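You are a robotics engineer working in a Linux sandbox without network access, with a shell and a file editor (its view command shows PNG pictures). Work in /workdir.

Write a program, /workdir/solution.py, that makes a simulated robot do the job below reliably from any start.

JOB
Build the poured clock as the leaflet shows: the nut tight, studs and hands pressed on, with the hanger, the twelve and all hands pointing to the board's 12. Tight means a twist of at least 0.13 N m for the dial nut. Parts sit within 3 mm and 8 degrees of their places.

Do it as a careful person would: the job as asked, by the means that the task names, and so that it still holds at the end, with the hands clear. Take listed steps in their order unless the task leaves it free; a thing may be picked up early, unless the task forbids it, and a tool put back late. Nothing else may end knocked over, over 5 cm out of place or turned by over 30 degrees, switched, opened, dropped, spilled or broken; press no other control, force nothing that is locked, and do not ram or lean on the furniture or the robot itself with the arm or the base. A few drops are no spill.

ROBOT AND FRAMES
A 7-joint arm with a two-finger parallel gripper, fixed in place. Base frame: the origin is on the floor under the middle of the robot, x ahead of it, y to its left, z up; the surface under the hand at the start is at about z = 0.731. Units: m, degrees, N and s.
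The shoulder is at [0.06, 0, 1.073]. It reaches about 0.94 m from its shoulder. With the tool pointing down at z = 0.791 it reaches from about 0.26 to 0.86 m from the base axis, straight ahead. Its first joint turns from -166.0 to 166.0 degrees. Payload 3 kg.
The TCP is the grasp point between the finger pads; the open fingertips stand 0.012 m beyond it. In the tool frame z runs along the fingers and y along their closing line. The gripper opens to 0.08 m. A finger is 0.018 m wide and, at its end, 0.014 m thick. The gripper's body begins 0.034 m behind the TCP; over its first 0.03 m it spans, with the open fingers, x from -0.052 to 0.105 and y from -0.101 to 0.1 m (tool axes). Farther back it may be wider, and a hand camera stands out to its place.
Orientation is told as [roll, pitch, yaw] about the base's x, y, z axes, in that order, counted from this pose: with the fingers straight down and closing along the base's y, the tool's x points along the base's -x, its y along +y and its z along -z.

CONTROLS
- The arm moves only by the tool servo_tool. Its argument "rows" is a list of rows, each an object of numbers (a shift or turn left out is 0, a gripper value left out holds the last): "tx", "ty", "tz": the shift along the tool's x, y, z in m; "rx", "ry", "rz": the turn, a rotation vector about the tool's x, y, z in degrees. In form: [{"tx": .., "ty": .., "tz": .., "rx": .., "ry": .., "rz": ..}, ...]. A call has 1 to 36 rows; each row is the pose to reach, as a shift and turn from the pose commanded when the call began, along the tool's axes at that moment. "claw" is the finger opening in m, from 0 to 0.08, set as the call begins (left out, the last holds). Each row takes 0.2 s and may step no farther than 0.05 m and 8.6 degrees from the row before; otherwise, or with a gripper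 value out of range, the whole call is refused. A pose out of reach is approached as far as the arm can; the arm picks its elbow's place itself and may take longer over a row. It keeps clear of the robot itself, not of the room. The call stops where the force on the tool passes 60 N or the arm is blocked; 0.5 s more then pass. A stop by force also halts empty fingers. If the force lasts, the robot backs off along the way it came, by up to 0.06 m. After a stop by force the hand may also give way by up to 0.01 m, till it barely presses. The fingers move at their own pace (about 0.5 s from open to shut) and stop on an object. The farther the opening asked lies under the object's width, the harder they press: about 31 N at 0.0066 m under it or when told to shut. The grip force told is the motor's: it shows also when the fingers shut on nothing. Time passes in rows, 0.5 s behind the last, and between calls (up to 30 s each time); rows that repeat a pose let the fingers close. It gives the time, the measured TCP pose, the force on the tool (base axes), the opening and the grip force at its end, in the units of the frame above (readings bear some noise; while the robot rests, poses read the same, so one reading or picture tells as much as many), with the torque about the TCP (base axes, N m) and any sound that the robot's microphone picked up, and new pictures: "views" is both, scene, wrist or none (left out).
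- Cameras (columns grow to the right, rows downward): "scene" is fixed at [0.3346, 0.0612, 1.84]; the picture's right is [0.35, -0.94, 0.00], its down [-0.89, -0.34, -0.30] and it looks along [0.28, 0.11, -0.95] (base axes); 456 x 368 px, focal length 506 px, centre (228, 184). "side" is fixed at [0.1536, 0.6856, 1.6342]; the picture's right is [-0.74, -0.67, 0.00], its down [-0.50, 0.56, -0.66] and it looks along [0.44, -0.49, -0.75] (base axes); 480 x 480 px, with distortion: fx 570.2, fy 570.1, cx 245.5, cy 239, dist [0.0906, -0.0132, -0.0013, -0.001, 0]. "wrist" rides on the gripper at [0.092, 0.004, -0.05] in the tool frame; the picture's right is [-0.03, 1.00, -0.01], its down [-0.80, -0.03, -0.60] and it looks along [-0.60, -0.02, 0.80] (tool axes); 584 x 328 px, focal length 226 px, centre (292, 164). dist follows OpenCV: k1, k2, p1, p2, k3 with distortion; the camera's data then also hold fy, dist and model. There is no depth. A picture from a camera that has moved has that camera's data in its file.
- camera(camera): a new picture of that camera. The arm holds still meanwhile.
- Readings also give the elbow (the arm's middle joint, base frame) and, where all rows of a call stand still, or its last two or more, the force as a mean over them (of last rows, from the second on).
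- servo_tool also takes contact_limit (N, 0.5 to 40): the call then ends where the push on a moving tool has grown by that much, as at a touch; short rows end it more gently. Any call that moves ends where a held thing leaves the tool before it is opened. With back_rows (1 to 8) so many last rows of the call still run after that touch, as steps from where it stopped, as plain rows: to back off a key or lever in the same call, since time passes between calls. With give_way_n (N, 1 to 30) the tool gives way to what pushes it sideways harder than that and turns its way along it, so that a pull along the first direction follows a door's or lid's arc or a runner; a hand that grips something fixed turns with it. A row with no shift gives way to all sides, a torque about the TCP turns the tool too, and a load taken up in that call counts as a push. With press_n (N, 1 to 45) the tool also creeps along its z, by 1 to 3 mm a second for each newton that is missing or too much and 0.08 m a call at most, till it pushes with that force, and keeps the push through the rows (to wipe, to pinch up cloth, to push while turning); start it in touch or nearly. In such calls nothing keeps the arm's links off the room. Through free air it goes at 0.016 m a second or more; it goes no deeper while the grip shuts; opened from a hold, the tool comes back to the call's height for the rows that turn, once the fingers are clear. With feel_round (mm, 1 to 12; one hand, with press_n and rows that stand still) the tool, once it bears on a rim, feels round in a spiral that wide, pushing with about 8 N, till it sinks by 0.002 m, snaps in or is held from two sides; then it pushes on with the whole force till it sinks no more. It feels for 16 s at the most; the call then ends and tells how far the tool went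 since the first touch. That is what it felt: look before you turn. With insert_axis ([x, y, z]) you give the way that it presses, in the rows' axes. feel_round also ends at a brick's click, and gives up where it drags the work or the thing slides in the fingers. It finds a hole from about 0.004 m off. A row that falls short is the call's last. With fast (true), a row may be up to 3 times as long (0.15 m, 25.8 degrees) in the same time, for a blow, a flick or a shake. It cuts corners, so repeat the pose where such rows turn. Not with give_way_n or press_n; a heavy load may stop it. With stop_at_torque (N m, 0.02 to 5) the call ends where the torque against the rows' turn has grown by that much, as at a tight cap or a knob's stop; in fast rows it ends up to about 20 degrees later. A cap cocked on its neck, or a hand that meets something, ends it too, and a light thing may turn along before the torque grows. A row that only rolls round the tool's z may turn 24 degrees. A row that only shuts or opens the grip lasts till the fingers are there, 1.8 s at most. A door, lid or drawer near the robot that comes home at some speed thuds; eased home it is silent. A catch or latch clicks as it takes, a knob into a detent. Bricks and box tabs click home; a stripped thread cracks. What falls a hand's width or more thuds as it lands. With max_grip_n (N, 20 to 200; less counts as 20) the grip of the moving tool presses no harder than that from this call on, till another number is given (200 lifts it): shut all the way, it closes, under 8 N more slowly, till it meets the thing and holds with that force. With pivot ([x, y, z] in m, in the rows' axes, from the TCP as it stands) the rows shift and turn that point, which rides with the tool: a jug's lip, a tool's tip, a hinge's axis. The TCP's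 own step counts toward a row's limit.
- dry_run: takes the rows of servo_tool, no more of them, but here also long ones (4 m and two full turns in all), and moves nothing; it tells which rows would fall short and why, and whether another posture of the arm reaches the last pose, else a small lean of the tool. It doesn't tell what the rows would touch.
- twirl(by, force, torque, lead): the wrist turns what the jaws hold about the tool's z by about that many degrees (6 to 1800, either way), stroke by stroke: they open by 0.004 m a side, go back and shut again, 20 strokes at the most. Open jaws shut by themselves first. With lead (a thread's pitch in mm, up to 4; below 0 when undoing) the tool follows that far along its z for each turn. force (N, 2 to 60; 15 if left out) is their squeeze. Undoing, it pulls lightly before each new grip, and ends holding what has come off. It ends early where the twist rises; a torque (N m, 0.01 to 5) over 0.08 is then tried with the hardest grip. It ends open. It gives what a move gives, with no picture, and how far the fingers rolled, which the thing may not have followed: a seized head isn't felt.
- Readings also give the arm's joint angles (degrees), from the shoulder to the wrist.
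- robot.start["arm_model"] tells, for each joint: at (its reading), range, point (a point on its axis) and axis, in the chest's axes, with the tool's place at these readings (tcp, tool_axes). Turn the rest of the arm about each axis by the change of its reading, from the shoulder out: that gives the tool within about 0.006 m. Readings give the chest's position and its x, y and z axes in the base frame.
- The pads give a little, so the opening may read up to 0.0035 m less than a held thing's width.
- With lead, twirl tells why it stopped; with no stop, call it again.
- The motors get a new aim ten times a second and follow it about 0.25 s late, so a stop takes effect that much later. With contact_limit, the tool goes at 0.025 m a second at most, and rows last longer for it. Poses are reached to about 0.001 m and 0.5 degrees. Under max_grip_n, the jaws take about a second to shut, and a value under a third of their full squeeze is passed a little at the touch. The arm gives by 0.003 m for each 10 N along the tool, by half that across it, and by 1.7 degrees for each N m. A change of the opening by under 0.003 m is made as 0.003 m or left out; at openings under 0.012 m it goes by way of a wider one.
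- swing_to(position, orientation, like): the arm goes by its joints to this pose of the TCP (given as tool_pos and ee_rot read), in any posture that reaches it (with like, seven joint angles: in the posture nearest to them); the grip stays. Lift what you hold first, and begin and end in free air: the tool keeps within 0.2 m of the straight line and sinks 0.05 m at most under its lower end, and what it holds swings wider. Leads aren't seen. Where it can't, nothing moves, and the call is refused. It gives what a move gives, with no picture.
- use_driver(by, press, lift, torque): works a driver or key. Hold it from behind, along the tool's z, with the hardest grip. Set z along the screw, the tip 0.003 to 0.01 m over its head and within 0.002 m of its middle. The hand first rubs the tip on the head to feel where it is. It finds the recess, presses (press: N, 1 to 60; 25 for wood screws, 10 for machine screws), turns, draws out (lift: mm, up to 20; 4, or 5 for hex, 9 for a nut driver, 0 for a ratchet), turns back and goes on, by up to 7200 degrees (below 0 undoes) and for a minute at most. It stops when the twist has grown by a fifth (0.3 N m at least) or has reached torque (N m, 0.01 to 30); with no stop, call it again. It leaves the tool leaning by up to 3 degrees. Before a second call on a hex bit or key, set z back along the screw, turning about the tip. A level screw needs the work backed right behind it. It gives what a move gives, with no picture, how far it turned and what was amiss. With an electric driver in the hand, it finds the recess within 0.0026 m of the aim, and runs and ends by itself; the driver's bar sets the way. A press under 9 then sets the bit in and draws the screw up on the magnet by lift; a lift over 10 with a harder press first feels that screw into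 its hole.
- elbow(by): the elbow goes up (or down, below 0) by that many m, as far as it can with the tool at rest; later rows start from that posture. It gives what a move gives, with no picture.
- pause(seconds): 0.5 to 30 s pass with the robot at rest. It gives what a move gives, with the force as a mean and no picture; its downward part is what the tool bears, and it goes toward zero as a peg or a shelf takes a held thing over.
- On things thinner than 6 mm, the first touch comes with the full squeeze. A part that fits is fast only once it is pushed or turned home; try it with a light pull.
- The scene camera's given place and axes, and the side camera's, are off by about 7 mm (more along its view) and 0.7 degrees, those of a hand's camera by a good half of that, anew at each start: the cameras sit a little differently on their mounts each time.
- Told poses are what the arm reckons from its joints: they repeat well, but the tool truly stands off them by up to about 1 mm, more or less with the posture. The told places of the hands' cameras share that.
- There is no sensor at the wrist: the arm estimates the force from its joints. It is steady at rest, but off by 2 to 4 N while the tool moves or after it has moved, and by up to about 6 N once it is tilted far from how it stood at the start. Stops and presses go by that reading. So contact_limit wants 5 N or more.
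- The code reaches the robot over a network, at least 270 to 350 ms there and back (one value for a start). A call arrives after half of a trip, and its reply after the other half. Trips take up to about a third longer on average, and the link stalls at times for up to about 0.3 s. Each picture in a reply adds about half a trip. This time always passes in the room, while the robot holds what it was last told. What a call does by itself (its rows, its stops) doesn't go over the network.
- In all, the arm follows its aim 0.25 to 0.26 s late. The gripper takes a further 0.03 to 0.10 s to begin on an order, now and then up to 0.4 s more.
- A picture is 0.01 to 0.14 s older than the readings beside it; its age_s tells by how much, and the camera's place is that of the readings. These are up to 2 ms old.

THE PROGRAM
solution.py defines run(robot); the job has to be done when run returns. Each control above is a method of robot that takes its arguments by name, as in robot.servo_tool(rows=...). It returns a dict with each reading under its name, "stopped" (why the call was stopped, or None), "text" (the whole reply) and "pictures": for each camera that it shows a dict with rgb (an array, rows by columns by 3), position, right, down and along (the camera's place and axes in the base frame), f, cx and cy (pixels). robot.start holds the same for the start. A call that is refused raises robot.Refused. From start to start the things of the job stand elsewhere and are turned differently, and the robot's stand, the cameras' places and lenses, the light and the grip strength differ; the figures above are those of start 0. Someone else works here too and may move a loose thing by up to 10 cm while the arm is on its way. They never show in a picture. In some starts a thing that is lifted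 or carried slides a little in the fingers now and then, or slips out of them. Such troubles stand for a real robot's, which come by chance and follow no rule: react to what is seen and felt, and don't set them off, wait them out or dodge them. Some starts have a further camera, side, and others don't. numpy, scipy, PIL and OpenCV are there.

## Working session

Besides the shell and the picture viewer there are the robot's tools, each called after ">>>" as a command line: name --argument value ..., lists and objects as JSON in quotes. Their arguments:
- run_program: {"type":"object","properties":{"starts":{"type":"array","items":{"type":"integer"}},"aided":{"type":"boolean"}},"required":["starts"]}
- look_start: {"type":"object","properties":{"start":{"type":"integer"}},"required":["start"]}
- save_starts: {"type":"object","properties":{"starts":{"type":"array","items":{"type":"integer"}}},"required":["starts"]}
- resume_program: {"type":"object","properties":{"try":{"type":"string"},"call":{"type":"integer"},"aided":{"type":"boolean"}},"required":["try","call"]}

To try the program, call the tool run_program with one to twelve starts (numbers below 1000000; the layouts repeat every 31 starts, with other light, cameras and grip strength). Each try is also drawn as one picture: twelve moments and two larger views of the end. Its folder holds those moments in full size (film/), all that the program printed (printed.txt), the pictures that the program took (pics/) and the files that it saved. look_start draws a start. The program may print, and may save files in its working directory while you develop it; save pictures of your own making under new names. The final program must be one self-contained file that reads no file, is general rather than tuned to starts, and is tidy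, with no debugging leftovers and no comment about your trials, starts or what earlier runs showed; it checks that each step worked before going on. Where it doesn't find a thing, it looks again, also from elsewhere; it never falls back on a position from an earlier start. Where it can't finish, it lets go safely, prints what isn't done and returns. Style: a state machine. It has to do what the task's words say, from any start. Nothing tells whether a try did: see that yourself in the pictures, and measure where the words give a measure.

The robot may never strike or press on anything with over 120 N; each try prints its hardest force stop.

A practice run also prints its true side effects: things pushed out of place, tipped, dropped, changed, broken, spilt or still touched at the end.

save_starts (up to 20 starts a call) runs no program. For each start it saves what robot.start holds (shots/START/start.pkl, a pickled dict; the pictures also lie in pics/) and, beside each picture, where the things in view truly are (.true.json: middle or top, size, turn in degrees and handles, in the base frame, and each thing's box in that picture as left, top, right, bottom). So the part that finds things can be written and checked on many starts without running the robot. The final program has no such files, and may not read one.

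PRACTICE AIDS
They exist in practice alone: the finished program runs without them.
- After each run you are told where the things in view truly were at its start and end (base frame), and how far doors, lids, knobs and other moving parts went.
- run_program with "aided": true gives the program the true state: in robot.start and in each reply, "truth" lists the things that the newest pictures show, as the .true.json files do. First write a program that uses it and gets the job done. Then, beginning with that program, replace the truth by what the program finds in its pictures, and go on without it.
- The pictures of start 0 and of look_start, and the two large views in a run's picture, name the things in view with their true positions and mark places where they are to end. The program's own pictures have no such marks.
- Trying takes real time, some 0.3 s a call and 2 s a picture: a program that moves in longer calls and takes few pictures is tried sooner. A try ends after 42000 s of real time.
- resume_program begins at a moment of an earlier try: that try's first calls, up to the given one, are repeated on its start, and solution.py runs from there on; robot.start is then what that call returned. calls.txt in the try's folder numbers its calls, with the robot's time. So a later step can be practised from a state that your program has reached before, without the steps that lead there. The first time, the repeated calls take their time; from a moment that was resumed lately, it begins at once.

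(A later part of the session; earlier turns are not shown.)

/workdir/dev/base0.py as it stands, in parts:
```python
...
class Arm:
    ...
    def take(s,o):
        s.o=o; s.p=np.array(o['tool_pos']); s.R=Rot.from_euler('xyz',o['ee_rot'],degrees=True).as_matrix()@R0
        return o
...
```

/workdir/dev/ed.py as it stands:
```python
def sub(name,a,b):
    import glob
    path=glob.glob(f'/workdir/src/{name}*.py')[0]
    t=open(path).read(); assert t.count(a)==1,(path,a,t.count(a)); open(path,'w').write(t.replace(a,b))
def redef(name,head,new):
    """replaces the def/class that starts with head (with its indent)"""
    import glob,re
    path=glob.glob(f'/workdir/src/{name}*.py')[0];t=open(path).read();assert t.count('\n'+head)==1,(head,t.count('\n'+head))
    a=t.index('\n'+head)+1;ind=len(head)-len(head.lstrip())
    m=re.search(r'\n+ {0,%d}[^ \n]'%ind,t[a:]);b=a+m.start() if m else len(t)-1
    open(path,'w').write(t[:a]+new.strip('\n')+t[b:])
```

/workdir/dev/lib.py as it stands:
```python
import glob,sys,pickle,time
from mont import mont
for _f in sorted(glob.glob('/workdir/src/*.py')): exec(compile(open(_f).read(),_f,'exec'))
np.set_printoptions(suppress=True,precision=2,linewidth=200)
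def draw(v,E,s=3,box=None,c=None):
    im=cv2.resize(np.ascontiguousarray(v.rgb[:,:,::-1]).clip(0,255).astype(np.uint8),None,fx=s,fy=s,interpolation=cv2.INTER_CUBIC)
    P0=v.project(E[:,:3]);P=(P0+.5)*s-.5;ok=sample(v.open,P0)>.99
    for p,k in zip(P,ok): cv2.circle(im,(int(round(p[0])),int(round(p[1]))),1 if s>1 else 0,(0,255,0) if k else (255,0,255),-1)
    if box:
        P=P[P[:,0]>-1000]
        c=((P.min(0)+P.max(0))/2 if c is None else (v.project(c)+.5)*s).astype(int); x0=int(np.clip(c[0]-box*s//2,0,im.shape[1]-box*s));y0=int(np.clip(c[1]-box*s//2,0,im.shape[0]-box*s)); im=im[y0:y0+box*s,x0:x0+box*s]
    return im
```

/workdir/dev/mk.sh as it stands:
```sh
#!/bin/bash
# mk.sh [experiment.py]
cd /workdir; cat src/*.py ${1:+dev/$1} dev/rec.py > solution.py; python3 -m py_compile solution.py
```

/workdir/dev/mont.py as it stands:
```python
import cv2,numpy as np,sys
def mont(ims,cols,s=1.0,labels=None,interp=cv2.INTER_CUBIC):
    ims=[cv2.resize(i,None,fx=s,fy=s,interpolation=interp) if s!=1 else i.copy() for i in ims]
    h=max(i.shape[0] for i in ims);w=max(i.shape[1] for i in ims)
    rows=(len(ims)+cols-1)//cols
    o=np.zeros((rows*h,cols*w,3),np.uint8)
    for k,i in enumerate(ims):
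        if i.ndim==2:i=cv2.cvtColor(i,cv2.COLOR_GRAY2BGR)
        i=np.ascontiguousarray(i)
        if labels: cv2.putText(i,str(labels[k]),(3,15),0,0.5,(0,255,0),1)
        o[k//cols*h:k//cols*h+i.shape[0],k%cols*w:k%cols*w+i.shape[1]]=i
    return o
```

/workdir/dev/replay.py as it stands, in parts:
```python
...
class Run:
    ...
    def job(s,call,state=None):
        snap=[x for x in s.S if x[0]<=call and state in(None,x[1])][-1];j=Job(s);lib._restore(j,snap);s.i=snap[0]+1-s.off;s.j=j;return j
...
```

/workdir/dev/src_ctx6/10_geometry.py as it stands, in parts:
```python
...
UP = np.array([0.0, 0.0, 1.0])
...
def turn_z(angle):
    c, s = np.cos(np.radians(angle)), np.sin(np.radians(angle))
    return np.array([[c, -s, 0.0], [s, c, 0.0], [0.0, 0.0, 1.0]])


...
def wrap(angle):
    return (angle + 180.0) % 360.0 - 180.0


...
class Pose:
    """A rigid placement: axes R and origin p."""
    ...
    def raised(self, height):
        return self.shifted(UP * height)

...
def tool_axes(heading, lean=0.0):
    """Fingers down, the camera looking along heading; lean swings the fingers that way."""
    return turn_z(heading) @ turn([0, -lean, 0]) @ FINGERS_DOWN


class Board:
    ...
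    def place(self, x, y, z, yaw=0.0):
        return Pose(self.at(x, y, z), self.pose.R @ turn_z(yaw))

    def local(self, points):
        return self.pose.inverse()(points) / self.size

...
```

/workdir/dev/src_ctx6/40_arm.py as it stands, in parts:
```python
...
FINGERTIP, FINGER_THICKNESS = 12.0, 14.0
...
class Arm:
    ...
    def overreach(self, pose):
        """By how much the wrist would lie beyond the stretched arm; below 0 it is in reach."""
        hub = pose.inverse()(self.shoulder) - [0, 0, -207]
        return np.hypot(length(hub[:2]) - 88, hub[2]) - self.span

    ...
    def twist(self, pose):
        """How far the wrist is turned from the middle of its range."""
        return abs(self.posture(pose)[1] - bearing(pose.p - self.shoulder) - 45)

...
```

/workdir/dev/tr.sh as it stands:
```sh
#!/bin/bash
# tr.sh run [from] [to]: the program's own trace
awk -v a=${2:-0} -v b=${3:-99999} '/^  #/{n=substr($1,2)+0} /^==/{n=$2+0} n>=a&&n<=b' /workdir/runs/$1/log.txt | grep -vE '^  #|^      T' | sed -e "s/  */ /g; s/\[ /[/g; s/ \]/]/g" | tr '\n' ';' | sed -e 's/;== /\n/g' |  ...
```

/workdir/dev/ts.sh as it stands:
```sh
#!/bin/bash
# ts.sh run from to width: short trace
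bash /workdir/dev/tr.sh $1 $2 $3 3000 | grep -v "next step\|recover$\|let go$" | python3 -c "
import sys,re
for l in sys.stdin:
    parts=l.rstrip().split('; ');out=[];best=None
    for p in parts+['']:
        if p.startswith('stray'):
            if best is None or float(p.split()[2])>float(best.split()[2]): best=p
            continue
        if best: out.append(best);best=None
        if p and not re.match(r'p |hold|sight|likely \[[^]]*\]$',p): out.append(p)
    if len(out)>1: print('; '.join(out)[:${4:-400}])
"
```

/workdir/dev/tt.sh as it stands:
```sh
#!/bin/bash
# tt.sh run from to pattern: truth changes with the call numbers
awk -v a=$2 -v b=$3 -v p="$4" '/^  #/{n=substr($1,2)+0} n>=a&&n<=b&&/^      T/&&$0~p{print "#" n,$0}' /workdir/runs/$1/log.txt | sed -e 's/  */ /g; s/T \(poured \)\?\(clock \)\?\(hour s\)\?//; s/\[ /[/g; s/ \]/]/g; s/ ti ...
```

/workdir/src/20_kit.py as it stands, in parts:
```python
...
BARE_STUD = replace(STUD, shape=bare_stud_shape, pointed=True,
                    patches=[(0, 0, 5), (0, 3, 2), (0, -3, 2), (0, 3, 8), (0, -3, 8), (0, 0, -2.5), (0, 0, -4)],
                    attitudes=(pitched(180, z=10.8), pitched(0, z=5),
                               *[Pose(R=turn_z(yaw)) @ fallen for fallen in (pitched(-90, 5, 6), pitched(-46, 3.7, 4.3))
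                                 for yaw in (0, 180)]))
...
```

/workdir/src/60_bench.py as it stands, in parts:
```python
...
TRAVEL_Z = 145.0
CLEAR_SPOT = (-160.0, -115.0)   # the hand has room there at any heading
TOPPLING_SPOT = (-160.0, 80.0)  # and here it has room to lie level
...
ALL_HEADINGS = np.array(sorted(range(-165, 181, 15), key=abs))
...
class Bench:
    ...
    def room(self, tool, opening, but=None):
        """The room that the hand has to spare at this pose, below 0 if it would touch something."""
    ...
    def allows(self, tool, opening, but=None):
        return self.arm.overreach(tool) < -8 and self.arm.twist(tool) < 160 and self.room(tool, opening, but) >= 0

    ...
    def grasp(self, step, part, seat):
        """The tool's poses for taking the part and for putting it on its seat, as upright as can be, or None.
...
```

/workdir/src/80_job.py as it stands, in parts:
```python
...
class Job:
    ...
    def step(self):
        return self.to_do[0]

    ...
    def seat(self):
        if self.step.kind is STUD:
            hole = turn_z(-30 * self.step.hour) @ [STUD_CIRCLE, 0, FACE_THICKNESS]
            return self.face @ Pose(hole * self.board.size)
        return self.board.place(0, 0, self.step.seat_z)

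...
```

>>> resume_program --try "048_start36" --call 543 --aided true

```text
start 36: the program ran to its end; ended at 1481 s after 64 calls; force stops 0; side effects: none; picture: runs/049_start36/film.png
truly, at the start (base frame, m): clock hanger middle [0.787, 0.11, 0.76], turned -79.0 degrees; rubber washer middle [0.68, 0.089, 0.758], turned -79.0 degrees; poured clock face middle [0.817, -0.32, 0.799], turned -71.0 degrees; brass washer middle [0.668, 0.148, 0.758], turned 96.0 degrees; dial nut middle [0.607, 0.073, 0.756], turned -68.0 degrees; hour stud middle [0.633, -0.266, 0.756], turned -115.0 degrees; hour stud middle [0.642, -0.312, 0.756], turned -69.0 degrees; hour stud middle [0.651, -0.358, 0.756], turned 145.0 degrees; hour stud middle [0.66, -0.404, 0.756], turned -127.0 degrees; hour hand middle [0.57, 0.185, 0.758], turned 88.0 degrees; minute hand middle [0.714, 0.217, 0.758], turned -79.0 degrees; second hand middle [0.634, 0.273, 0.76], turned -79.0 degrees; clock movement middle [0.731, -0.064, 0.818], turned -79.0 degrees
truly, at the end (base frame, m): poured clock face middle [0.731, -0.063, 0.814], turned -80.0 degrees; dial nut middle [0.731, -0.063, 0.822], turned -56.0 degrees; hour stud middle [0.801, -0.051, 0.82], turned -116.0 degrees; hour stud middle [0.743, -0.133, 0.82], turned -69.0 degrees; hour stud middle [0.661, -0.075, 0.82], turned 144.0 degrees; hour stud middle [0.719, 0.007, 0.82], turned -127.0 degrees; hour hand middle [0.744, -0.061, 0.83], turned -79.0 degrees; minute hand middle [0.758, -0.058, 0.837], turned -79.0 degrees; second hand middle [0.76, -0.058, 0.845], turned -79.0 degrees; clock movement middle [0.731, -0.063, 0.818], turned -79.0 degrees; clock work board middle [0.711, -0.068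, 0.768], turned -79.0 degrees; clock leaflet middle [0.982, -0.029, 0.858], turned -79.0 degrees
second hand: done
The clock is built.
```

```bash
cd /workdir/dev && bash ts.sh 049_start36 543 900 900 | sed 's/likely [^;]*;//g' | cut -c1-200; echo; bash ts.sh 047_start31 281 400 1500 | sed 's/likely [^;]*;//g' | cut -c1-300;  bash tt.sh 047_start31 281 400 'stud'
```

```text
== 543 second hand : find; stray 0.43 0.47 [-180. 121.2 71.1] -89.75 95.81;  stray 1.03 0.92 [-145.8 132.8 1.3] -96.81 92.24
555 second hand : lay out; clearing 0.0 37.0 [-160. -115. 39.1]
566 second hand : find; stray 0.46 0.66 [-159. -118.3 6.5] -8.48 2.56;  stray 0.87 0.94 [-159.7 -114.7 0.1] -9.0 0.32
579 second hand : grip; grasp 0 1.5 0 0 -9 0; before grip 0.98 [-0.1 -0. 0.]
588 second hand : carry; in hand 0.88 0.15 -0.07
594 second hand : lower; lowered [-0.3 -0.4 1.4] 1.41 [-1. -1.1 0.9]
602 second hand : check; check 1.08 0.84 [-0.7 -0.6 0.4] -0.15

281 stud at 6 : carry; TROUBLE carry a move was stopped in row 8: the held thing left the tool; the commanded pose is now the measured one
286 stud at 6 : find; examine 0.33 0.21 [-141. -274.3 12.] 180.0; stray 0.46 0.39 [-139.7 -250.6 34.1] -97.87 90.0;  stray 1.04 0.72 [-99.3 -135.7 -2.7] 15.0 0.0;  stray 1.03 0.77 [-99.4 -135.6 -2.7] -0.0 0.0
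310 stud at 9 : lay out; clearing -48 -75 60
322 stud at 9 : find; stray 0.65 0.74 [-155.3 -116. 0.5] -16.49 90.0
328 stud at 9 : lay out; clearing 0 0 60
338 stud at 9 : find; stray 0.67 0.88 [-161.3 -115. 0.2] -126.67 90.0
343 stud at 9 : lay out; clearing 0 0 60
353 stud at 9 : find; stray 0.71 0.87 [-159.8 -113.9 0.1] 103.22 90.0
358 stud at 9 : lay out; clearing 0 0 60
368 stud at 9 : find; stray 0.78 0.86 [-166. -122.7 0.1] -16.79 90.0
373 stud at 9 : grip; grasp -2 1.5 -70 0 -17 90; before grip 0.93 [-0.2 -0.1 -0.]
382 stud at 9 : carry; in hand 0.92 -0.64 -0.0
389 stud at 9 : lower; lowered [-0.1 0. 0.8] 0.83 [-1. -2.8 1.2]
#282 tud [-134.4 -274.8 40.9] yaw 154;#283 tud [-99.3 -136.2 8.2] yaw -18 tilt 180;#317 tud [-96. -151.6 25.1] yaw -18 tilt 180;#318 tud [-152.2 -117.8 55.7] yaw 14 tilt 112;#319 tud [-153.1 -117.3 28.3] yaw 15 tilt 112;#320 tud [-154. -116.8 8.2] yaw 14 tilt 112;#321 tud [-157.3 -116.1 6.1] yaw -15 tilt 90;#334 tud [-157.8 -117. 31.4] yaw -8 tilt 92;#335 tud [-161.6 -117.2 27.2] yaw 52 tilt 92;#336 tud [-161.6 -117.2 6.1] yaw 53 tilt 91;#347 tud [-162. -115.8 7.1] yaw 35 tilt 86;#349 tud [-162. -115.8 31.4] yaw 35 tilt 86;#350 tud [-158.8 -116.5 27.2] yaw 95 tilt 86;#351 tud [-158.8 -116.5 6.1] yaw 95 tilt 86;#362 tud [-159.1 -115. 8.2] yaw 65 tilt 72;#364 tud [-160.1 -114.5 32.5] yaw 65 tilt 72;#365 tud [-158.8 -116.5 29.3] yaw 125 tilt 72;#367 tud [-163.9 -123.3 6.1] yaw -14 tilt 90;#383 tud [-163.9 -123.3 32.5] yaw -14 tilt 90;#384 tud [-16.7 50.5 132.9] yaw 112 tilt 12;#385 tud [-0.4 70.4 102.3] yaw 115 tilt 2;#387 tud [-0.4 70.4 95.9] yaw 115 tilt 2;#388 tud [-0.4 70.4 93.8] yaw 115 tilt 2;#389 tud [-1.3 70.9 91.7] yaw 115 tilt 2;#390 tud [-0.4 70.4 80.1] yaw 115 tilt 2;
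```

```bash
cd /workdir/dev && cat > t24.py <<'E'
from replay import *
import lib
rows=[];lib.trace=lambda *a:rows.append(a)
R=Run('047_start31')
for c in (328,343,358,373):
    j=R.job(c,'grip');B=j.bench;b=j.board;part=j.part;size=b.size
    for x,z,lean in((-2,1.5,-70),(-3.5,1.5,-80)):
        axes=tool_axes(0,lean);tip=np.array([x,0,z])*size+UP*7*abs(np.sin(np.radians(lean)));on=Pose(tip-axes[:,2]*FINGERTIP,axes);take=part@on
        ok=[round(wrap(p)) for p in ALL_HEADINGS+90 if B.allows((Pose(j.seat().p,turn_z(b.pose.yaw+p))@on).raised(7),20,j.step)]
        print(c,j.step.name,lean,'room %.1f %.1f %.1f'%(B.room(take,24,j.step),B.room(take,10,j.step),B.room(take.raised(25),60,j.step)),'reach %.0f twist %.0f'%(j.arm.overreach(take),j.arm.twist(take)),b.local(take.p),b.pose.R.T@take.R[:,2],ok)
E
OMP_NUM_THREADS=1 python3 t24.py
```

```text
328 stud at 9 -70 room -5.5 -5.5 -2.5 reach -131 twist 143 [-148.08 -118.18   16.78] [-0.33  0.1  -0.94] [90, 75, 105, 120, 135]
328 stud at 9 -80 room -6.5 -6.5 -7.4 reach -170 twist 143 [-149.81 -117.67   15.86] [-0.17  0.05 -0.98] [90, 75, 105, 120, 135]
343 stud at 9 -70 room -2.4 -2.4 -6.4 reach -193 twist 148 [-156.78 -108.94   16.47] [-0.2  -0.27 -0.94] [90, 75, 105, 120, 135]
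343 stud at 9 -80 room -5.4 -5.4 -6.6 reach -205 twist 148 [-157.86 -110.38   15.55] [-0.1  -0.14 -0.98] [90, 75, 105, 120, 135]
358 stud at 9 -70 room -5.4 -5.4 -5.2 reach -249 twist 98 [-161.5  -106.55   16.33] [ 0.08 -0.33 -0.94] [90, 75, 105, 120, 135]
358 stud at 9 -80 room -7.0 -7.0 -7.0 reach -234 twist 98 [-161.08 -108.31   15.4 ] [ 0.04 -0.17 -0.98] [90, 75, 105, 120, 135]
373 stud at 9 -70 room 0.9 0.9 27.4 reach -274 twist 37 [-173.23 -120.57   16.41] [ 0.33 -0.1  -0.94] [90, 75, 105, 120, 135]
373 stud at 9 -80 room 1.0 1.0 25.1 reach -250 twist 37 [-171.51 -121.09   15.48] [ 0.17 -0.05 -0.98] [90, 75, 105, 120, 135]
```

```bash
cd /workdir/dev && cat > t24.py <<'E'
from replay import *
import lib
lib.trace=lambda *a:None
R=Run('047_start31');j=R.job(328,'grip');B=j.bench;b=j.board
for y in (-115,-125,-135,-145,-160):
    print(y,[sum(B.grasp(j.step,b.place(x,y,0,yaw)@BARE_STUD.attitudes[2],j.seat()) is not None for yaw in range(0,360,10)) for x in (-155,-160,-165,-170,-175)])
E
OMP_NUM_THREADS=1 python3 t24.py
```

```text
-115 [16, 18, 20, 24, 28]
-125 [16, 24, 26, 27, 30]
-135 [17, 23, 29, 30, 31]
-145 [18, 21, 22, 29, 32]
-160 [6, 9, 14, 17, 27]
```

```bash
cd /workdir/dev && cat > /tmp/e.py <<'E'
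from ed import *
sub('60','CLEAR_SPOT = (-160.0, -115.0)   # the hand has room there at any heading','CLEAR_SPOT = (-167.0, -133.0)   # the hand has room there at nearly any heading')
E
PYTHONPATH=. python3 /tmp/e.py; bash mk.sh; cat > judge.py <<'E'
# judge.py NNN: end state of each try from its result text
import sys,glob,os
for d in sorted(glob.glob(f'/workdir/runs/{sys.argv[1]}_start*')): print(d,os.listdir(d));break
E
python3 judge.py 047
```

```text
/workdir/runs/047_start31 ['log.txt', 'film', 'calls.txt', 'solution.py', 'printed.txt', 'pics', 'log.pkl', 'film.png']
```

>>> run_program --starts '[52,55,56,58,59,60,61,63,64,65,66,67]' --aided true

```text
start 52: the program ran to its end; ended at 3188 s after 904 calls; force stops 0; side effects: none; picture: runs/050_start52/film.png
truly, at the start (base frame, m): clock hanger middle [0.783, 0.104, 0.768], turned -79.0 degrees; rubber washer middle [0.678, 0.083, 0.766], turned -79.0 degrees; poured clock face middle [0.81, -0.322, 0.806], turned -73.0 degrees; brass washer middle [0.666, 0.141, 0.766], turned 117.0 degrees; dial nut middle [0.606, 0.071, 0.764], turned 101.0 degrees; hour stud middle [0.632, -0.262, 0.764], turned 36.0 degrees; hour stud middle [0.64, -0.307, 0.764], turned 87.0 degrees; hour stud middle [0.649, -0.352, 0.764], turned 109.0 degrees; hour stud middle [0.658, -0.397, 0.764], turned 139.0 degrees; hour hand middle [0.573, 0.183, 0.766], turned 77.0 degrees; minute hand middle [0.712, 0.209, 0.766], turned -79.0 degrees; second hand middle [0.634, 0.263, 0.767], turned -79.0 degrees; clock movement middle [0.727, -0.066, 0.824], turned -79.0 degrees
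truly, at the end (base frame, m): clock hanger middle [0.763, -0.068, 0.807], turned -86.0 degrees; rubber washer middle [0.744, -0.069, 0.816], turned -96.0 degrees; poured clock face middle [0.745, -0.069, 0.82], turned -80.0 degrees; brass washer middle [0.745, -0.069, 0.824], turned 110.0 degrees; dial nut middle [0.744, -0.069, 0.828], turned 91.0 degrees; hour stud middle [0.813, -0.057, 0.826], turned 35.0 degrees; hour stud middle [0.757, -0.137, 0.826], turned 84.0 degrees; hour stud middle [0.677, -0.081, 0.826], turned 106.0 degrees; hour stud middle [0.733, -0.001, 0.826], turned 138.0 degrees; hour hand middle [0.654, 0.146, 0.752], turned 59.0 degrees; minute hand middle [0.737, 0.205, 0.766], turned -81.0 degrees; second hand middle [0.662, 0.262, 0.767], turned -81.0 degrees; clock movement middle [0.744, -0.069, 0.824], turned -81.0 degrees
hanger: done
rubber washer: done
face: done
brass washer: done
dial nut: done
stud at 12: done
stud at 6: done
stud at 3: done
stud at 9: done
hour hand, carry: a move was stopped in row 11: the held thing left the tool; the commanded pose is now the measured one
hour hand, find: it is nowhere to be seen
hour hand, find: it is nowhere to be seen
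hour hand, find: it is nowhere to be seen
hour hand, find: it is nowhere to be seen
hour hand, find: it is nowhere to be seen
Not done: hour hand, minute hand, second hand

start 55: the program ran to its end; ended at 1061 s after 559 calls; force stops 0; side effects: none; picture: runs/050_start55/film.png
truly, at the start (base frame, m): clock hanger middle [0.683, 0.501, 0.761], turned -51.0 degrees; rubber washer middle [0.601, 0.434, 0.759], turned -51.0 degrees; poured clock face middle [0.901, 0.136, 0.799], turned -49.0 degrees; brass washer middle [0.563, 0.479, 0.759], turned -64.0 degrees; dial nut middle [0.545, 0.387, 0.758], turned 139.0 degrees; hour stud middle [0.723, 0.107, 0.757], turned 13.0 degrees; hour stud middle [0.752, 0.072, 0.757], turned -124.0 degrees; hour stud middle [0.781, 0.037, 0.757], turned -110.0 degrees; hour stud middle [0.81, 0.001, 0.757], turned -38.0 degrees; hour hand middle [0.461, 0.469, 0.759], turned 111.0 degrees; minute hand middle [0.571, 0.56, 0.759], turned -51.0 degrees; second hand middle [0.477, 0.571, 0.761], turned -51.0 degrees
truly, at the end (base frame, m): clock hanger middle [0.729, 0.338, 0.8], turned -49.0 degrees; rubber washer middle [0.715, 0.325, 0.809], turned -68.0 degrees; poured clock face middle [0.716, 0.326, 0.814], turned -50.0 degrees; brass washer middle [0.715, 0.325, 0.817], turned -68.0 degrees; dial nut middle [0.715, 0.326, 0.821], turned -27.0 degrees; hour stud middle [0.769, 0.37, 0.819], turned 102.0 degrees; hour stud middle [0.76, 0.273, 0.819], turned -124.0 degrees; hour stud middle [0.663, 0.282, 0.819], turned -110.0 degrees; hour stud middle [0.672, 0.379, 0.819], turned -37.0 degrees; hour hand middle [0.726, 0.334, 0.829], turned -52.0 degrees; minute hand middle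 [0.736, 0.343, 0.836], turned -52.0 degrees; second hand middle [0.738, 0.344, 0.844], turned -50.0 degrees; clock movement middle [0.715, 0.326, 0.818], turned -51.0 degrees; clock work board middle [0.7, 0.314, 0.769], turned -51.0 degrees; clock leaflet middle [0.902, 0.479, 0.86], turned -51.0 degrees
hanger, find: it is nowhere to be seen
hanger: done
rubber washer: done
face: done
brass washer: done
dial nut: done
stud at 12: done
stud at 6: done
stud at 3: done
stud at 9: done
hour hand: done
minute hand: done
second hand: done
The clock is built.

start 56: the program ran to its end; ended at 924 s after 506 calls; force stops 0; side effects: none; picture: runs/050_start56/film.png
truly, at the start (base frame, m): clock hanger middle [0.755, -0.188, 0.768], turned -103.0 degrees; rubber washer middle [0.653, -0.165, 0.766], turned -103.0 degrees; poured clock face middle [0.612, -0.578, 0.805], turned -128.0 degrees; brass washer middle [0.666, -0.11, 0.766], turned -114.0 degrees; dial nut middle [0.582, -0.148, 0.764], turned -79.0 degrees; hour stud middle [0.471, -0.459, 0.764], turned 162.0 degrees; hour stud middle [0.461, -0.503, 0.764], turned -37.0 degrees; hour stud middle [0.45, -0.547, 0.764], turned 55.0 degrees; hour stud middle [0.44, -0.591, 0.764], turned -170.0 degrees; hour hand middle [0.598, -0.033, 0.766], turned 58.0 degrees; minute hand middle [0.734, -0.065, 0.766], turned -103.0 degrees; second hand middle [0.685, 0.016, 0.767], turned -103.0 degrees
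truly, at the end (base frame, m): clock hanger middle [0.656, -0.323, 0.806], turned -100.0 degrees; rubber washer middle [0.637, -0.32, 0.816], turned -114.0 degrees; poured clock face middle [0.637, -0.32, 0.82], turned -103.0 degrees; brass washer middle [0.637, -0.32, 0.823], turned -112.0 degrees; dial nut middle [0.637, -0.32, 0.827], turned 96.0 degrees; hour stud middle [0.704, -0.335, 0.825], turned 161.0 degrees; hour stud middle [0.622, -0.386, 0.825], turned -38.0 degrees; hour stud middle [0.571, -0.304, 0.825], turned 55.0 degrees; hour stud middle [0.653, -0.253, 0.825], turned -170.0 degrees; hour hand middle [0.651, -0.323, 0.835], turned -103.0 degrees; minute hand middle [0.664, -0.326, 0.842], turned -104.0 degrees; second hand middle [0.666, -0.326, 0.85], turned -102.0 degrees; clock movement middle [0.637, -0.32, 0.824], turned -103.0 degrees; clock work board middle [0.618, -0.316, 0.775], turned -103.0 degrees; clock leaflet middle [0.872, -0.374, 0.867], turned -103.0 degrees
hanger: done
rubber washer: done
face: done
brass washer: done
dial nut: done
stud at 12: done
stud at 6: done
stud at 3: done
stud at 9: done
hour hand: done
minute hand: done
second hand: done
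The clock is built.

start 58: the program ran to its end; ended at 839 s after 475 calls; force stops 0; side effects: none; picture: runs/050_start58/film.png
truly, at the start (base frame, m): clock hanger middle [0.732, 0.384, 0.754], turned -54.0 degrees; rubber washer middle [0.648, 0.324, 0.752], turned -54.0 degrees; poured clock face middle [0.928, 0.02, 0.791], turned 110.0 degrees; brass washer middle [0.616, 0.369, 0.752], turned -42.0 degrees; dial nut middle [0.591, 0.282, 0.75], turned 104.0 degrees; hour stud middle [0.747, -0.002, 0.75], turned 172.0 degrees; hour stud middle [0.773, -0.039, 0.75], turned -167.0 degrees; hour stud middle [0.799, -0.075, 0.75], turned 50.0 degrees; hour stud middle [0.825, -0.111, 0.75], turned -111.0 degrees; hour hand middle [0.514, 0.366, 0.752], turned 144.0 degrees; minute hand middle [0.627, 0.449, 0.752], turned -70.0 degrees; second hand middle [0.535, 0.465, 0.754], turned -54.0 degrees
truly, at the end (base frame, m): clock hanger middle [0.767, 0.221, 0.792], turned -56.0 degrees; rubber washer middle [0.751, 0.211, 0.801], turned -68.0 degrees; poured clock face middle [0.751, 0.211, 0.805], turned -51.0 degrees; brass washer middle [0.751, 0.211, 0.809], turned -50.0 degrees; dial nut middle [0.752, 0.211, 0.813], turned 95.0 degrees; hour stud middle [0.804, 0.254, 0.811], turned 174.0 degrees; hour stud middle [0.794, 0.159, 0.811], turned -167.0 degrees; hour stud middle [0.699, 0.169, 0.811], turned 50.0 degrees; hour stud middle [0.709, 0.264, 0.811], turned -111.0 degrees; hour hand middle [0.763, 0.219, 0.821], turned -54.0 degrees; minute hand middle [0.773, 0.227, 0.827], turned -54.0 degrees; second hand middle [0.775, 0.228, 0.835], turned -55.0 degrees; clock movement middle [0.752, 0.211, 0.809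], turned -54.0 degrees; clock work board middle [0.737, 0.2, 0.762], turned -54.0 degrees; clock leaflet middle [0.948, 0.352, 0.853], turned -54.0 degrees
hanger: done
rubber washer: done
face: done
brass washer: done
dial nut: done
stud at 12: done
stud at 6: done
stud at 3: done
stud at 9: done
hour hand: done
minute hand: done
second hand: done
The clock is built.

start 59: the program ran to its end; ended at 875 s after 474 calls; force stops 0; side effects: none; picture: runs/050_start59/film.png
truly, at the start (base frame, m): clock hanger middle [0.673, 0.465, 0.77], turned -47.0 degrees; rubber washer middle [0.597, 0.393, 0.768], turned -47.0 degrees; poured clock face middle [0.911, 0.125, 0.807], turned 112.0 degrees; brass washer middle [0.557, 0.435, 0.768], turned 146.0 degrees; dial nut middle [0.545, 0.345, 0.766], turned -44.0 degrees; hour stud middle [0.739, 0.078, 0.766], turned -65.0 degrees; hour stud middle [0.77, 0.045, 0.766], turned -113.0 degrees; hour stud middle [0.801, 0.012, 0.766], turned -106.0 degrees; hour stud middle [0.832, -0.021, 0.766], turned -69.0 degrees; hour hand middle [0.46, 0.424, 0.768], turned -14.0 degrees; minute hand middle [0.559, 0.516, 0.768], turned -47.0 degrees; second hand middle [0.465, 0.52, 0.769], turned -47.0 degrees
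truly, at the end (base frame, m): clock hanger middle [0.729, 0.305, 0.808], turned -49.0 degrees; rubber washer middle [0.715, 0.293, 0.817], turned -65.0 degrees; poured clock face middle [0.716, 0.293, 0.822], turned -47.0 degrees; brass washer middle [0.716, 0.293, 0.825], turned 138.0 degrees; dial nut middle [0.716, 0.293, 0.829], turned 52.0 degrees; hour stud middle [0.766, 0.34, 0.827], turned -64.0 degrees; hour stud middle [0.763, 0.243, 0.827], turned -113.0 degrees; hour stud middle [0.666, 0.246, 0.827], turned -106.0 degrees; hour stud middle [0.669, 0.343, 0.827], turned -68.0 degrees; hour hand middle [0.726, 0.302, 0.837], turned -47.0 degrees; minute hand middle [0.736, 0.311, 0.844], turned -48.0 degrees; second hand middle [0.737, 0.313, 0.852], turned -47.0 degrees; clock movement middle [0.716, 0.293, 0.826], turned -47.0 degrees; clock work board middle [0.702, 0.28, 0.777], turned -47.0 degrees; clock leaflet middle [0.892, 0.458, 0.869], turned -47.0 degrees
hanger: done
rubber washer: done
face: done
brass washer: done
dial nut: done
stud at 12: done
stud at 6: done
stud at 3: done
stud at 9: done
hour hand: done
minute hand: done
second hand: done
The clock is built.

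start 60: the program ran to its end; ended at 921 s after 504 calls; force stops 0; side effects: none; picture: runs/050_start60/film.png
truly, at the start (base frame, m): clock hanger middle [0.716, 0.399, 0.758], turned -54.0 degrees; rubber washer middle [0.63, 0.337, 0.756], turned -54.0 degrees; poured clock face middle [0.909, 0.022, 0.796], turned 121.0 degrees; brass washer middle [0.596, 0.385, 0.756], turned 112.0 degrees; dial nut middle [0.57, 0.295, 0.755], turned 122.0 degrees; hour stud middle [0.731, 0.003, 0.754], turned -87.0 degrees; hour stud middle [0.758, -0.034, 0.754], turned 10.0 degrees; hour stud middle [0.784, -0.072, 0.754], turned 0.0 degrees; hour stud middle [0.811, -0.109, 0.754], turned 24.0 degrees; hour hand middle [0.498, 0.382, 0.756], turned 102.0 degrees; minute hand middle [0.608, 0.465, 0.756], turned -54.0 degrees; second hand middle [0.514, 0.482, 0.758], turned -54.0 degrees; clock movement middle [0.736, 0.222, 0.814], turned -54.0 degrees; clock work board middle [0.72, 0.211, 0.766], turned -54.0 degrees
truly, at the end (base frame, m): clock hanger middle [0.752, 0.233, 0.797], turned -57.0 degrees; rubber washer middle [0.736, 0.222, 0.807], turned -73.0 degrees; poured clock face middle [0.736, 0.222, 0.811], turned -53.0 degrees; brass washer middle [0.737, 0.222, 0.814], turned 107.0 degrees; dial nut middle [0.736, 0.223, 0.818], turned 118.0 degrees; hour stud middle [0.791, 0.263, 0.816], turned -86.0 degrees; hour stud middle [0.778, 0.167, 0.816], turned 6.0 degrees; hour stud middle [0.681, 0.18, 0.816], turned 0.0 degrees; hour stud middle [0.695, 0.277, 0.816], turned 24.0 degrees; hour hand middle [0.748, 0.23, 0.826], turned -55.0 degrees; minute hand middle [0.759, 0.238, 0.833], turned -54.0 degrees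; second hand middle [0.76, 0.24, 0.841], turned -54.0 degrees; clock movement middle [0.736, 0.223, 0.815], turned -54.0 degrees; clock work board middle [0.72, 0.211, 0.766], turned -54.0 degrees; clock leaflet middle [0.951, 0.358, 0.857], turned -54.0 degrees
hanger: done
rubber washer: done
face: done
brass washer: done
dial nut: done
stud at 12: done
stud at 6: done
stud at 3: done
stud at 9: done
hour hand: done
minute hand: done
second hand: done
The clock is built.

start 61: the program ran to its end; ended at 722 s after 334 calls; force stops 1, the hardest at 60 N; side effects: none; picture: runs/050_start61/film.png
truly, at the start (base frame, m): clock hanger middle [0.652, 0.471, 0.76], turned -39.0 degrees; rubber washer middle [0.575, 0.398, 0.759], turned -47.0 degrees; poured clock face middle [0.896, 0.127, 0.798], turned -45.0 degrees; brass washer middle [0.534, 0.44, 0.758], turned 120.0 degrees; dial nut middle [0.521, 0.348, 0.757], turned 118.0 degrees; hour stud middle [0.719, 0.08, 0.756], turned 65.0 degrees; hour stud middle [0.75, 0.046, 0.756], turned -6.0 degrees; hour stud middle [0.781, 0.013, 0.756], turned -97.0 degrees; hour stud middle [0.812, -0.02, 0.756], turned 125.0 degrees; hour hand middle [0.43, 0.428, 0.758], turned 130.0 degrees; minute hand middle [0.533, 0.522, 0.758], turned 147.0 degrees; second hand middle [0.452, 0.525, 0.76], turned -49.0 degrees; clock movement middle [0.695, 0.298, 0.817], turned -47.0 degrees
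truly, at the end (base frame, m): clock hanger middle [0.709, 0.31, 0.799], turned -46.0 degrees; rubber washer middle [0.695, 0.297, 0.809], turned -59.0 degrees; poured clock face middle [0.696, 0.297, 0.813], turned -43.0 degrees; brass washer middle [0.593, 0.45, 0.743], turned -11.0 degrees; dial nut middle [0.521, 0.348, 0.757], turned 118.0 degrees; hour stud middle [0.719, 0.08, 0.756], turned 65.0 degrees; hour stud middle [0.75, 0.046, 0.756], turned -6.0 degrees; hour stud middle [0.781, 0.013, 0.756], turned -97.0 degrees; hour stud middle [0.812, -0.02, 0.756], turned 125.0 degrees; hour hand middle [0.43, 0.428, 0.758], turned 130.0 degrees; minute hand middle [0.533, 0.522, 0.758], turned 147.0 degrees; second hand middle [0.452, 0.525, 0.76], turned -49.0 degrees; clock movement middle [0.695, 0.297, 0.817], turned -47.0 degrees; clock work board middle [0.681, 0.284, 0.768], turned -47.0 degrees; clock leaflet middle [0.891, 0.461, 0.859], turned -47.0 degrees
hanger: done
rubber washer: done
face: done
brass washer, carry: a move was stopped in row 8: the held thing left the tool; the commanded pose is now the measured one
brass washer, grip: a move was stopped in row 10: the force on the tool passed its limit at 60 N (the readings are from after the stop); the commanded pose is now the measured one
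Not done: brass washer, dial nut, stud at 12, stud at 6, stud at 3, stud at 9, hour hand, minute hand, second hand

start 63: the program ran to its end; ended at 894 s after 482 calls; force stops 0; side effects: none; picture: runs/050_start63/film.png
truly, at the start (base frame, m): clock hanger middle [0.76, -0.047, 0.759], turned -60.0 degrees; rubber washer middle [0.655, -0.045, 0.757], turned -91.0 degrees; poured clock face middle [0.697, -0.453, 0.796], turned 92.0 degrees; brass washer middle [0.656, 0.012, 0.757], turned -89.0 degrees; dial nut middle [0.583, -0.044, 0.755], turned 104.0 degrees; hour stud middle [0.539, -0.37, 0.755], turned -24.0 degrees; hour stud middle [0.538, -0.415, 0.755], turned -160.0 degrees; hour stud middle [0.538, -0.46, 0.755], turned 129.0 degrees; hour stud middle [0.537, -0.505, 0.755], turned 180.0 degrees; hour hand middle [0.573, 0.075, 0.757], turned 107.0 degrees; minute hand middle [0.712, 0.069, 0.757], turned -91.0 degrees; second hand middle [0.648, 0.137, 0.758], turned -91.0 degrees
truly, at the end (base frame, m): clock hanger middle [0.687, -0.199, 0.797], turned -92.0 degrees; rubber washer middle [0.669, -0.198, 0.807], turned -105.0 degrees; poured clock face middle [0.668, -0.198, 0.811], turned -89.0 degrees; brass washer middle [0.668, -0.198, 0.814], turned -91.0 degrees; dial nut middle [0.669, -0.198, 0.818], turned -43.0 degrees; hour stud middle [0.736, -0.197, 0.816], turned -23.0 degrees; hour stud middle [0.669, -0.266, 0.816], turned -160.0 degrees; hour stud middle [0.6, -0.199, 0.816], turned 129.0 degrees; hour stud middle [0.667, -0.13, 0.816], turned -180.0 degrees; hour hand middle [0.682, -0.198, 0.826], turned -89.0 degrees; minute hand middle [0.696, -0.199, 0.833], turned -92.0 degrees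; second hand middle [0.698, -0.199, 0.841], turned -91.0 degrees; clock movement middle [0.669, -0.198, 0.815], turned -91.0 degrees; clock work board middle [0.65, -0.198, 0.767], turned -91.0 degrees; clock leaflet middle [0.914, -0.188, 0.858], turned -91.0 degrees
hanger: done
rubber washer: done
face: done
brass washer: done
dial nut: done
stud at 12: done
stud at 6: done
stud at 3: done
stud at 9: done
hour hand: done
minute hand: done
second hand: done
The clock is built.

start 64: the simulator could not run this start; take another

start 65: the program ran to its end; ended at 933 s after 523 calls; force stops 0; side effects: none; picture: runs/050_start65/film.png
truly, at the start (base frame, m): clock hanger middle [0.788, 0.085, 0.757], turned -79.0 degrees; rubber washer middle [0.685, 0.065, 0.756], turned -79.0 degrees; poured clock face middle [0.815, -0.333, 0.795], turned 96.0 degrees; brass washer middle [0.676, 0.121, 0.755], turned -107.0 degrees; dial nut middle [0.615, 0.052, 0.754], turned -90.0 degrees; hour stud middle [0.64, -0.276, 0.753], turned -173.0 degrees; hour stud middle [0.648, -0.32, 0.753], turned 51.0 degrees; hour stud middle [0.657, -0.364, 0.753], turned -103.0 degrees; hour stud middle [0.666, -0.408, 0.753], turned -113.0 degrees; hour hand middle [0.578, 0.162, 0.755], turned 122.0 degrees; minute hand middle [0.718, 0.188, 0.755], turned -79.0 degrees; second hand middle [0.641, 0.241, 0.757], turned -79.0 degrees
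truly, at the end (base frame, m): clock hanger middle [0.752, -0.078, 0.796], turned -78.0 degrees; rubber washer middle [0.734, -0.082, 0.805], turned -96.0 degrees; poured clock face middle [0.734, -0.082, 0.809], turned -78.0 degrees; brass washer middle [0.734, -0.082, 0.812], turned -111.0 degrees; dial nut middle [0.734, -0.082, 0.816], turned -49.0 degrees; hour stud middle [0.801, -0.068, 0.814], turned -175.0 degrees; hour stud middle [0.748, -0.149, 0.814], turned 49.0 degrees; hour stud middle [0.668, -0.096, 0.814], turned -107.0 degrees; hour stud middle [0.72, -0.016, 0.814], turned -113.0 degrees; hour hand middle [0.748, -0.079, 0.824], turned -80.0 degrees; minute hand middle [0.761, -0.077, 0.831], turned -79.0 degrees; second hand middle [0.762, -0.076, 0.839], turned -78.0 degrees; clock movement middle [0.734, -0.082, 0.813], turned -79.0 degrees; clock work board middle [0.715, -0.086, 0.765], turned -79.0 degrees; clock leaflet middle [0.97, -0.036, 0.856], turned -79.0 degrees
hanger: done
rubber washer: done
face: done
brass washer: done
dial nut: done
stud at 12: done
stud at 6: done
stud at 3: done
stud at 9: done
hour hand: done
minute hand: done
second hand: done
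The clock is built.

start 66: the program ran to its end; ended at 939 s after 512 calls; force stops 0; side effects: none; picture: runs/050_start66/film.png
truly, at the start (base frame, m): clock hanger middle [0.77, 0.266, 0.764], turned -59.0 degrees; rubber washer middle [0.679, 0.211, 0.762], turned -59.0 degrees; poured clock face middle [0.934, -0.127, 0.802], turned -95.0 degrees; brass washer middle [0.65, 0.261, 0.762], turned 119.0 degrees; dial nut middle [0.617, 0.171, 0.76], turned 134.0 degrees; hour stud middle [0.755, -0.131, 0.76], turned -140.0 degrees; hour stud middle [0.779, -0.17, 0.76], turned 14.0 degrees; hour stud middle [0.803, -0.21, 0.76], turned -75.0 degrees; hour stud middle [0.826, -0.249, 0.76], turned -150.0 degrees; hour hand middle [0.549, 0.27, 0.762], turned -55.0 degrees; minute hand middle [0.667, 0.34, 0.762], turned -59.0 degrees; second hand middle [0.574, 0.364, 0.764], turned -59.0 degrees
truly, at the end (base frame, m): clock hanger middle [0.793, 0.096, 0.803], turned -61.0 degrees; rubber washer middle [0.777, 0.087, 0.812], turned -72.0 degrees; poured clock face middle [0.777, 0.087, 0.817], turned -59.0 degrees; brass washer middle [0.777, 0.087, 0.82], turned 113.0 degrees; dial nut middle [0.777, 0.087, 0.824], turned 154.0 degrees; hour stud middle [0.837, 0.122, 0.822], turned -136.0 degrees; hour stud middle [0.812, 0.027, 0.822], turned 18.0 degrees; hour stud middle [0.718, 0.052, 0.822], turned -72.0 degrees; hour stud middle [0.742, 0.147, 0.822], turned 136.0 degrees; hour hand middle [0.789, 0.094, 0.832], turned -60.0 degrees; minute hand middle [0.8, 0.102, 0.839], turned -57.0 degrees; second hand middle [0.802, 0.102, 0.847], turned -59.0 degrees; clock movement middle [0.777, 0.087, 0.821], turned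 -59.0 degrees; clock work board middle [0.76, 0.077, 0.772], turned -59.0 degrees; clock leaflet middle [1.001, 0.207, 0.863], turned -59.0 degrees
hanger: done
rubber washer: done
face: done
brass washer: done
dial nut: done
stud at 12: done
stud at 6: done
stud at 3: done
stud at 9: done
hour hand: done
minute hand: done
second hand: done
The clock is built.

start 67: the program ran to its end; ended at 891 s after 533 calls; force stops 0; side effects: none; picture: runs/050_start67/film.png
truly, at the start (base frame, m): clock hanger middle [0.787, 0.11, 0.76], turned -79.0 degrees; rubber washer middle [0.68, 0.089, 0.758], turned -79.0 degrees; poured clock face middle [0.817, -0.32, 0.799], turned -71.0 degrees; brass washer middle [0.668, 0.148, 0.758], turned 96.0 degrees; dial nut middle [0.607, 0.073, 0.756], turned -68.0 degrees; hour stud middle [0.633, -0.266, 0.756], turned -115.0 degrees; hour stud middle [0.642, -0.312, 0.756], turned -69.0 degrees; hour stud middle [0.651, -0.358, 0.756], turned 145.0 degrees; hour stud middle [0.66, -0.404, 0.756], turned -127.0 degrees; hour hand middle [0.57, 0.185, 0.758], turned 88.0 degrees; minute hand middle [0.714, 0.217, 0.758], turned -79.0 degrees; second hand middle [0.634, 0.273, 0.76], turned -79.0 degrees
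truly, at the end (base frame, m): clock hanger middle [0.749, -0.062, 0.8], turned -82.0 degrees; rubber washer middle [0.73, -0.065, 0.81], turned -70.0 degrees; poured clock face middle [0.73, -0.065, 0.814], turned -82.0 degrees; brass washer middle [0.73, -0.065, 0.818], turned 87.0 degrees; dial nut middle [0.73, -0.065, 0.822], turned -57.0 degrees; hour stud middle [0.801, -0.055, 0.82], turned -111.0 degrees; hour stud middle [0.741, -0.136, 0.82], turned -69.0 degrees; hour stud middle [0.66, -0.076, 0.82], turned 144.0 degrees; hour stud middle [0.72, 0.005, 0.82], turned -127.0 degrees; hour hand middle [0.744, -0.062, 0.83], turned -78.0 degrees; minute hand middle [0.758, -0.059, 0.837], turned -79.0 degrees; second hand middle [0.76, -0.059, 0.845], turned -79.0 degrees; clock movement middle [0.73, -0.065, 0.818], turned -79.0 degrees; clock work board middle [0.71, -0.068, 0.768], turned -79.0 degrees; clock leaflet middle [0.982, -0.029, 0.858], turned -79.0 degrees
hanger: done
rubber washer: done
face: done
brass washer: done
dial nut: done
stud at 12: done
stud at 6: done
stud at 3: done
stud at 9: done
hour hand: done
minute hand: done
second hand: done
The clock is built.
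```

```bash
cd /workdir/dev && bash sm.sh 050 | sed 's/face in hand[^;]*; //' | cut -c1-330; echo; bash tr.sh 050_start55 0 16 300; bash tt.sh 050_start55 0 100 hanger | cut -c1-300; bash tt.sh 050_start52 0 900 'movement' | cut -c1-900
```

```text
--- 050_start52
411 hour hand carry a move was stopped in row 11: the held thing left the tool; the commanded ; 413 hour hand:recover; 416 hour hand:find; 429 hour hand:grip; 435 hour hand:find; 435 hour hand find it is nowhere to be seen; 519 hour hand:recover; 522 hour hand:find; 522 hour hand find it is nowhere to be seen; 612 hour hand:reco
--- 050_start55
36 hanger:grip; 46 hanger:find; 46 hanger find it is nowhere to be seen; 97 hanger:recover; 100 hanger:check; strokes 0:280 0:280 1:178 2:65 3:36; press 52 43 44 38 10 0 1
--- 050_start56
453 minute hand felt; strokes 0:280 0:280 1:276 2:7 3:6; press 34 27 41 34 37 26 15
--- 050_start58
21 hanger in hand 0.67 0.19 -1.46; 400 hour hand felt; strokes 1:275 2:24 3:32; press 27 13 20 21 14 9 0
--- 050_start59
strokes 0:280 0:280 0:280 1:7 2:33 3:37; press 16 23 23 22 0 0 0
--- 050_start60
strokes 0:280 1:48 2:81 3:45; press 47 36 41 24 7 9 0
--- 050_start61
104 brass washer carry a move was stopped in row 8: the held thing left the tool; the commanded p; 106 brass washer:recover; 109 brass washer:find; 122 brass washer:grip; 128 brass washer:find; 134 brass washer:grip; 146 brass washer:carry; 146 brass washer in hand 0.31 -1.82 -0.0; 165 brass washer:press down; 172 brass washer:c
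--- 050_start63
29 hanger felt; 66 rubber washer:press down; 73 rubber washer:check; 415 hour hand felt; 445 minute hand felt; strokes 0:280 1:201 2:14 3:6; press 24 17 14 18 5 0 0
--- 050_start65
21 hanger in hand 0.52 -0.41 -1.56; 457 minute hand in hand 0.91 -0.43 1.1; strokes 0:280 1:18 2:48 3:45; press 38 38 17 29 37 40 18
--- 050_start66
454 minute hand in hand 0.78 0.24 -1.28; 460 minute hand felt; strokes 0:280 0:280 1:36 2:8 3:9; press 39 38 48 41 28 23 13
--- 050_start67
244 stud at 12 felt; 274 stud at 12:press stud; 294 stud at 12:check; strokes 0:280 1:6 2:21 3:11; press 52 47 36 44 41 39 20 16

== 0 hanger : survey; board 0.84; calibrated 0.95 0.97 [3.9 -1. -4.8]; scene 0.96; side 0.69
10 hanger : find; examine 1.13 0.91 [69.9 160.4 26.3] -0.09
12 hanger : grip; grasp 10 -2 0 -3 180 -180; before grip 0.7 [0.1 0.1 -0.1];

#11 hanger [89.2 160.4 18.9] yaw -0;#23 hanger [89.8 161.2 44.6] yaw -0;#24 hanger [19.8 0.5 113.6] yaw -0;#25 hanger [19.8 0.5 112.6] yaw -0;#26 hanger [19.8 0.5 106.4] yaw -0;#27 hanger [19.8 0.5 105.4] yaw -0;#28 hanger [18.3 0.3 103.3] yaw -0;#29 hanger [18.3 0.3 63.2] yaw -0;#30 hanger [19.3 -1
#11 movement [-0.1 0.1 77.6] yaw 0;#83 movement [0.1 1.1 77.6] yaw 0;#133 movement [-0.1 0.1 77.6] yaw 0;#137 movement [0.1 1.1 77.6] yaw 0;#139 movement [0.1 1.1 77.6] yaw 0 tilt 1;#140 movement [0.1 1.1 77.6] yaw 0;#185 movement [1.1 0.9 77.6] yaw 0;#186 movement [0.1 1.1 77.6] yaw 0;#200 movement [0.1 1.1 77.6] yaw -1;#201 movement [0.1 1.1 77.6] yaw 0;#206 movement [0.1 1.1 77.6] yaw -1;#212 movement [0.1 1.1 77.6] yaw 1;#215 movement [0.1 1.1 77.6] yaw 0;#217 movement [0.1 1.1 77.6] yaw 1;#221 movement [0.1 1.1 77.6] yaw 0;#222 movement [0.1 1.1 77.6] yaw 1;#225 movement [0.1 1.1 77.6] yaw 0;#227 movement [0.1 1.1 77.6] yaw -1;#260 movement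 [0.1 1.1 78.6] yaw -1;#261 movement [0.1 1.1 78.6] yaw -1 tilt 1;#262 movement [1.1 0.9 78.6] yaw -1 tilt 1;#264 movement [0.1 1.1 78.6] yaw -1 tilt 1;#267 movement [0.1 1.1 78.6] yaw -1;#268 movement [0.1 1.1 77.6] yaw -1;#307 movement [0.1 1.1 
```

```bash
cd /workdir/dev && bash ts.sh 050_start61 100 400 1500 | sed 's/likely [^;]*;//g' | cut -c1-230;  bash tt.sh 050_start61 100 400 'brass|movement'; grep -B3 -A1 "passed its limit" ../runs/050_start61/log.txt | head -5 | sed 's/  */ /g' | cut -c1-200
```

```text
104 brass washer : carry; TROUBLE carry a move was stopped in row 8: the held thing left the tool; the commanded pose is now the measured one
109 brass washer : find; stray 0.65 0.33 [-19.6 219.3 9.5] -180.0 0.0;  stray 1.15 0.88 [-12.5 130.6 0.3] 0.0 0.0
122 brass washer : drag out; dragging 70 -45 150.0
128 brass washer : find; stray 1.15 0.98 [31.5 183.9 0.2] 0.0 0.0
134 brass washer : grip; grasp 0 0.4 0 0 30 0; before grip 0.91 [0.2 0.1 0.2]
146 brass washer : carry; in hand 0.31 -1.82 -0.0; in hand again 0.5 [8.6 -0.8 -0.] [0. 0. 0.]
153 brass washer : lower; lowered [0.2 0.2 -0.7] 0.12 [-0.9 -2.3 -0.1]
156 brass washer : check; check 0.17 0.37 [0.6 2.4 -1.2] 0.0; check 0.17 0.46 [0.9 2.4 -0.1] 0.0
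172 brass washer : check; check 0.15 0.37 [0.6 2.4 -1.2] 0.0; check 0.19 0.47 [0.8 2.4 -0.1] 0.0
181 brass washer : find; stray 1.16 0.94 [31.6 184.1 0.6] -150.0 0.0
186 brass washer : grip; grasp 0 0.4 0 0 30 0; before grip 0.91 [0.3 -0. -0.1]
198 brass washer : carry; in hand 0.43 -2.25 -0.0; in hand again 0.48 [8.9 -0.7 0.] [0. 0. 0.]
204 brass washer : lower; lowered [0.2 0.2 -0.5] 0.02 [0.2 -1. 1.6]
207 brass washer : check; check 0.15 0.42 [0.1 2.1 0.2] 0.0; check 0.17 0.5 [0.8 2.3 -0.3] 0.0
223 brass washer : check; check 0.15 0.44 [0.6 2.1 0.1] 0.0; check 0.17 0.48 [0.7 2.2 0.] 0.0
232 brass washer : find; stray 1.16 0.96 [31.5 183.6 0.6] -150.0 0.0
237 brass washer : grip; grasp 0 0.4 0 0 30 0; TROUBLE grip a move was stopped in row 10: the force on the tool passed its limit at 60 N (the readings are from after the stop); the commanded pose is now the measured one
242 brass washer : check; check 0.16 0.51 [1. 2.4 -0.3] 0.0; check 0.12 0.4 [-1.6 1. -0.1] 0.0
251 brass washer : find; stray 1.16 0.94 [31.3 183.5 0.4] -150.0 0.0
257 brass washer : grip; grasp 0 0.4 0 0 30 0; before grip 0.85 [0.2 -0. 0.1]
269 brass washer : carry; in hand 0.46 -2.46 0.0; in hand again 0.53 [8.8 -0.8 0.] [0. 0. 0.]
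275 brass washer : lower; lowered [0.4 0.5 -1.3] 0.12 [0.6 -2. 2.]
278 brass washer : check; check 0.13 0.45 [-0.2 2.9 -0.7] 0.0; check 0.12 0.47 [0.2 2.7 0.5] 0.0
294 brass washer : check; check 0.12 0.45 [0.3 2.7 -0.6] 0.0; check 0.14 0.44 [0.4 2.7 0.2] 0.0
303 brass washer : find; stray 1.16 0.95 [31.4 182.6 0.4] -150.0 0.0
309 brass washer : grip; grasp 0 0.4 0 0 30 0; before grip 0.87 [0.4 -0.1 -0.]
321 brass washer : carry; in hand 0.32 -2.14 -0.0; in hand again 0.38 [8.2 -0.5 0.] [0. 0. 0.]
327 brass washer : lower; lowered [-0.2 -0. -0.3] 0.32 [-0.2 0.7 3.6]
#105 brass [-19.6 219.2 42.6] yaw 167;#106 brass [-12.4 130.8 2.6] yaw 36;#126 brass [-11.6 130.1 2.6] yaw 36;#127 brass [31.7 183.8 2.6] yaw 34;#144 brass [31.7 183.8 2.6] yaw 41;#146 brass [31.7 183.8 2.6] yaw 42;#196 brass [32.4 183.1 2.6] yaw 42;#199 brass [32.4 183.1 2.6] yaw 41;#267 brass [31.7 182.3 2.6] yaw 42;#319 brass [32.5 181.6 2.6] yaw 42;#322 brass [30.9 185.9 2.6] yaw 36;
== 237 brass washer : grip
 grasp 0 0.4 0 0 30 0
 #238 522s servo {'rows': 21} [ 26.3 181.1 145.3] [ 0.1 -0.2 71. ] F [-0.5, -2.2, -1.3] o 59.8 0.0 
 #239 525s servo {'rows': 10} [ 32.5 183.3 39.5] [ 0. 0. 29.9] F [0.5, 1.2, -0.1] o 59.8 0.1 stopped in row 10: the force on the tool passed its limit at 60 N (the readings are from after the stop); t
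 TROUBLE grip a move was stopped in row 10: the force on the tool passed its limit at 60 N (the readings are from after the stop); the commanded pose is now the measured one
```

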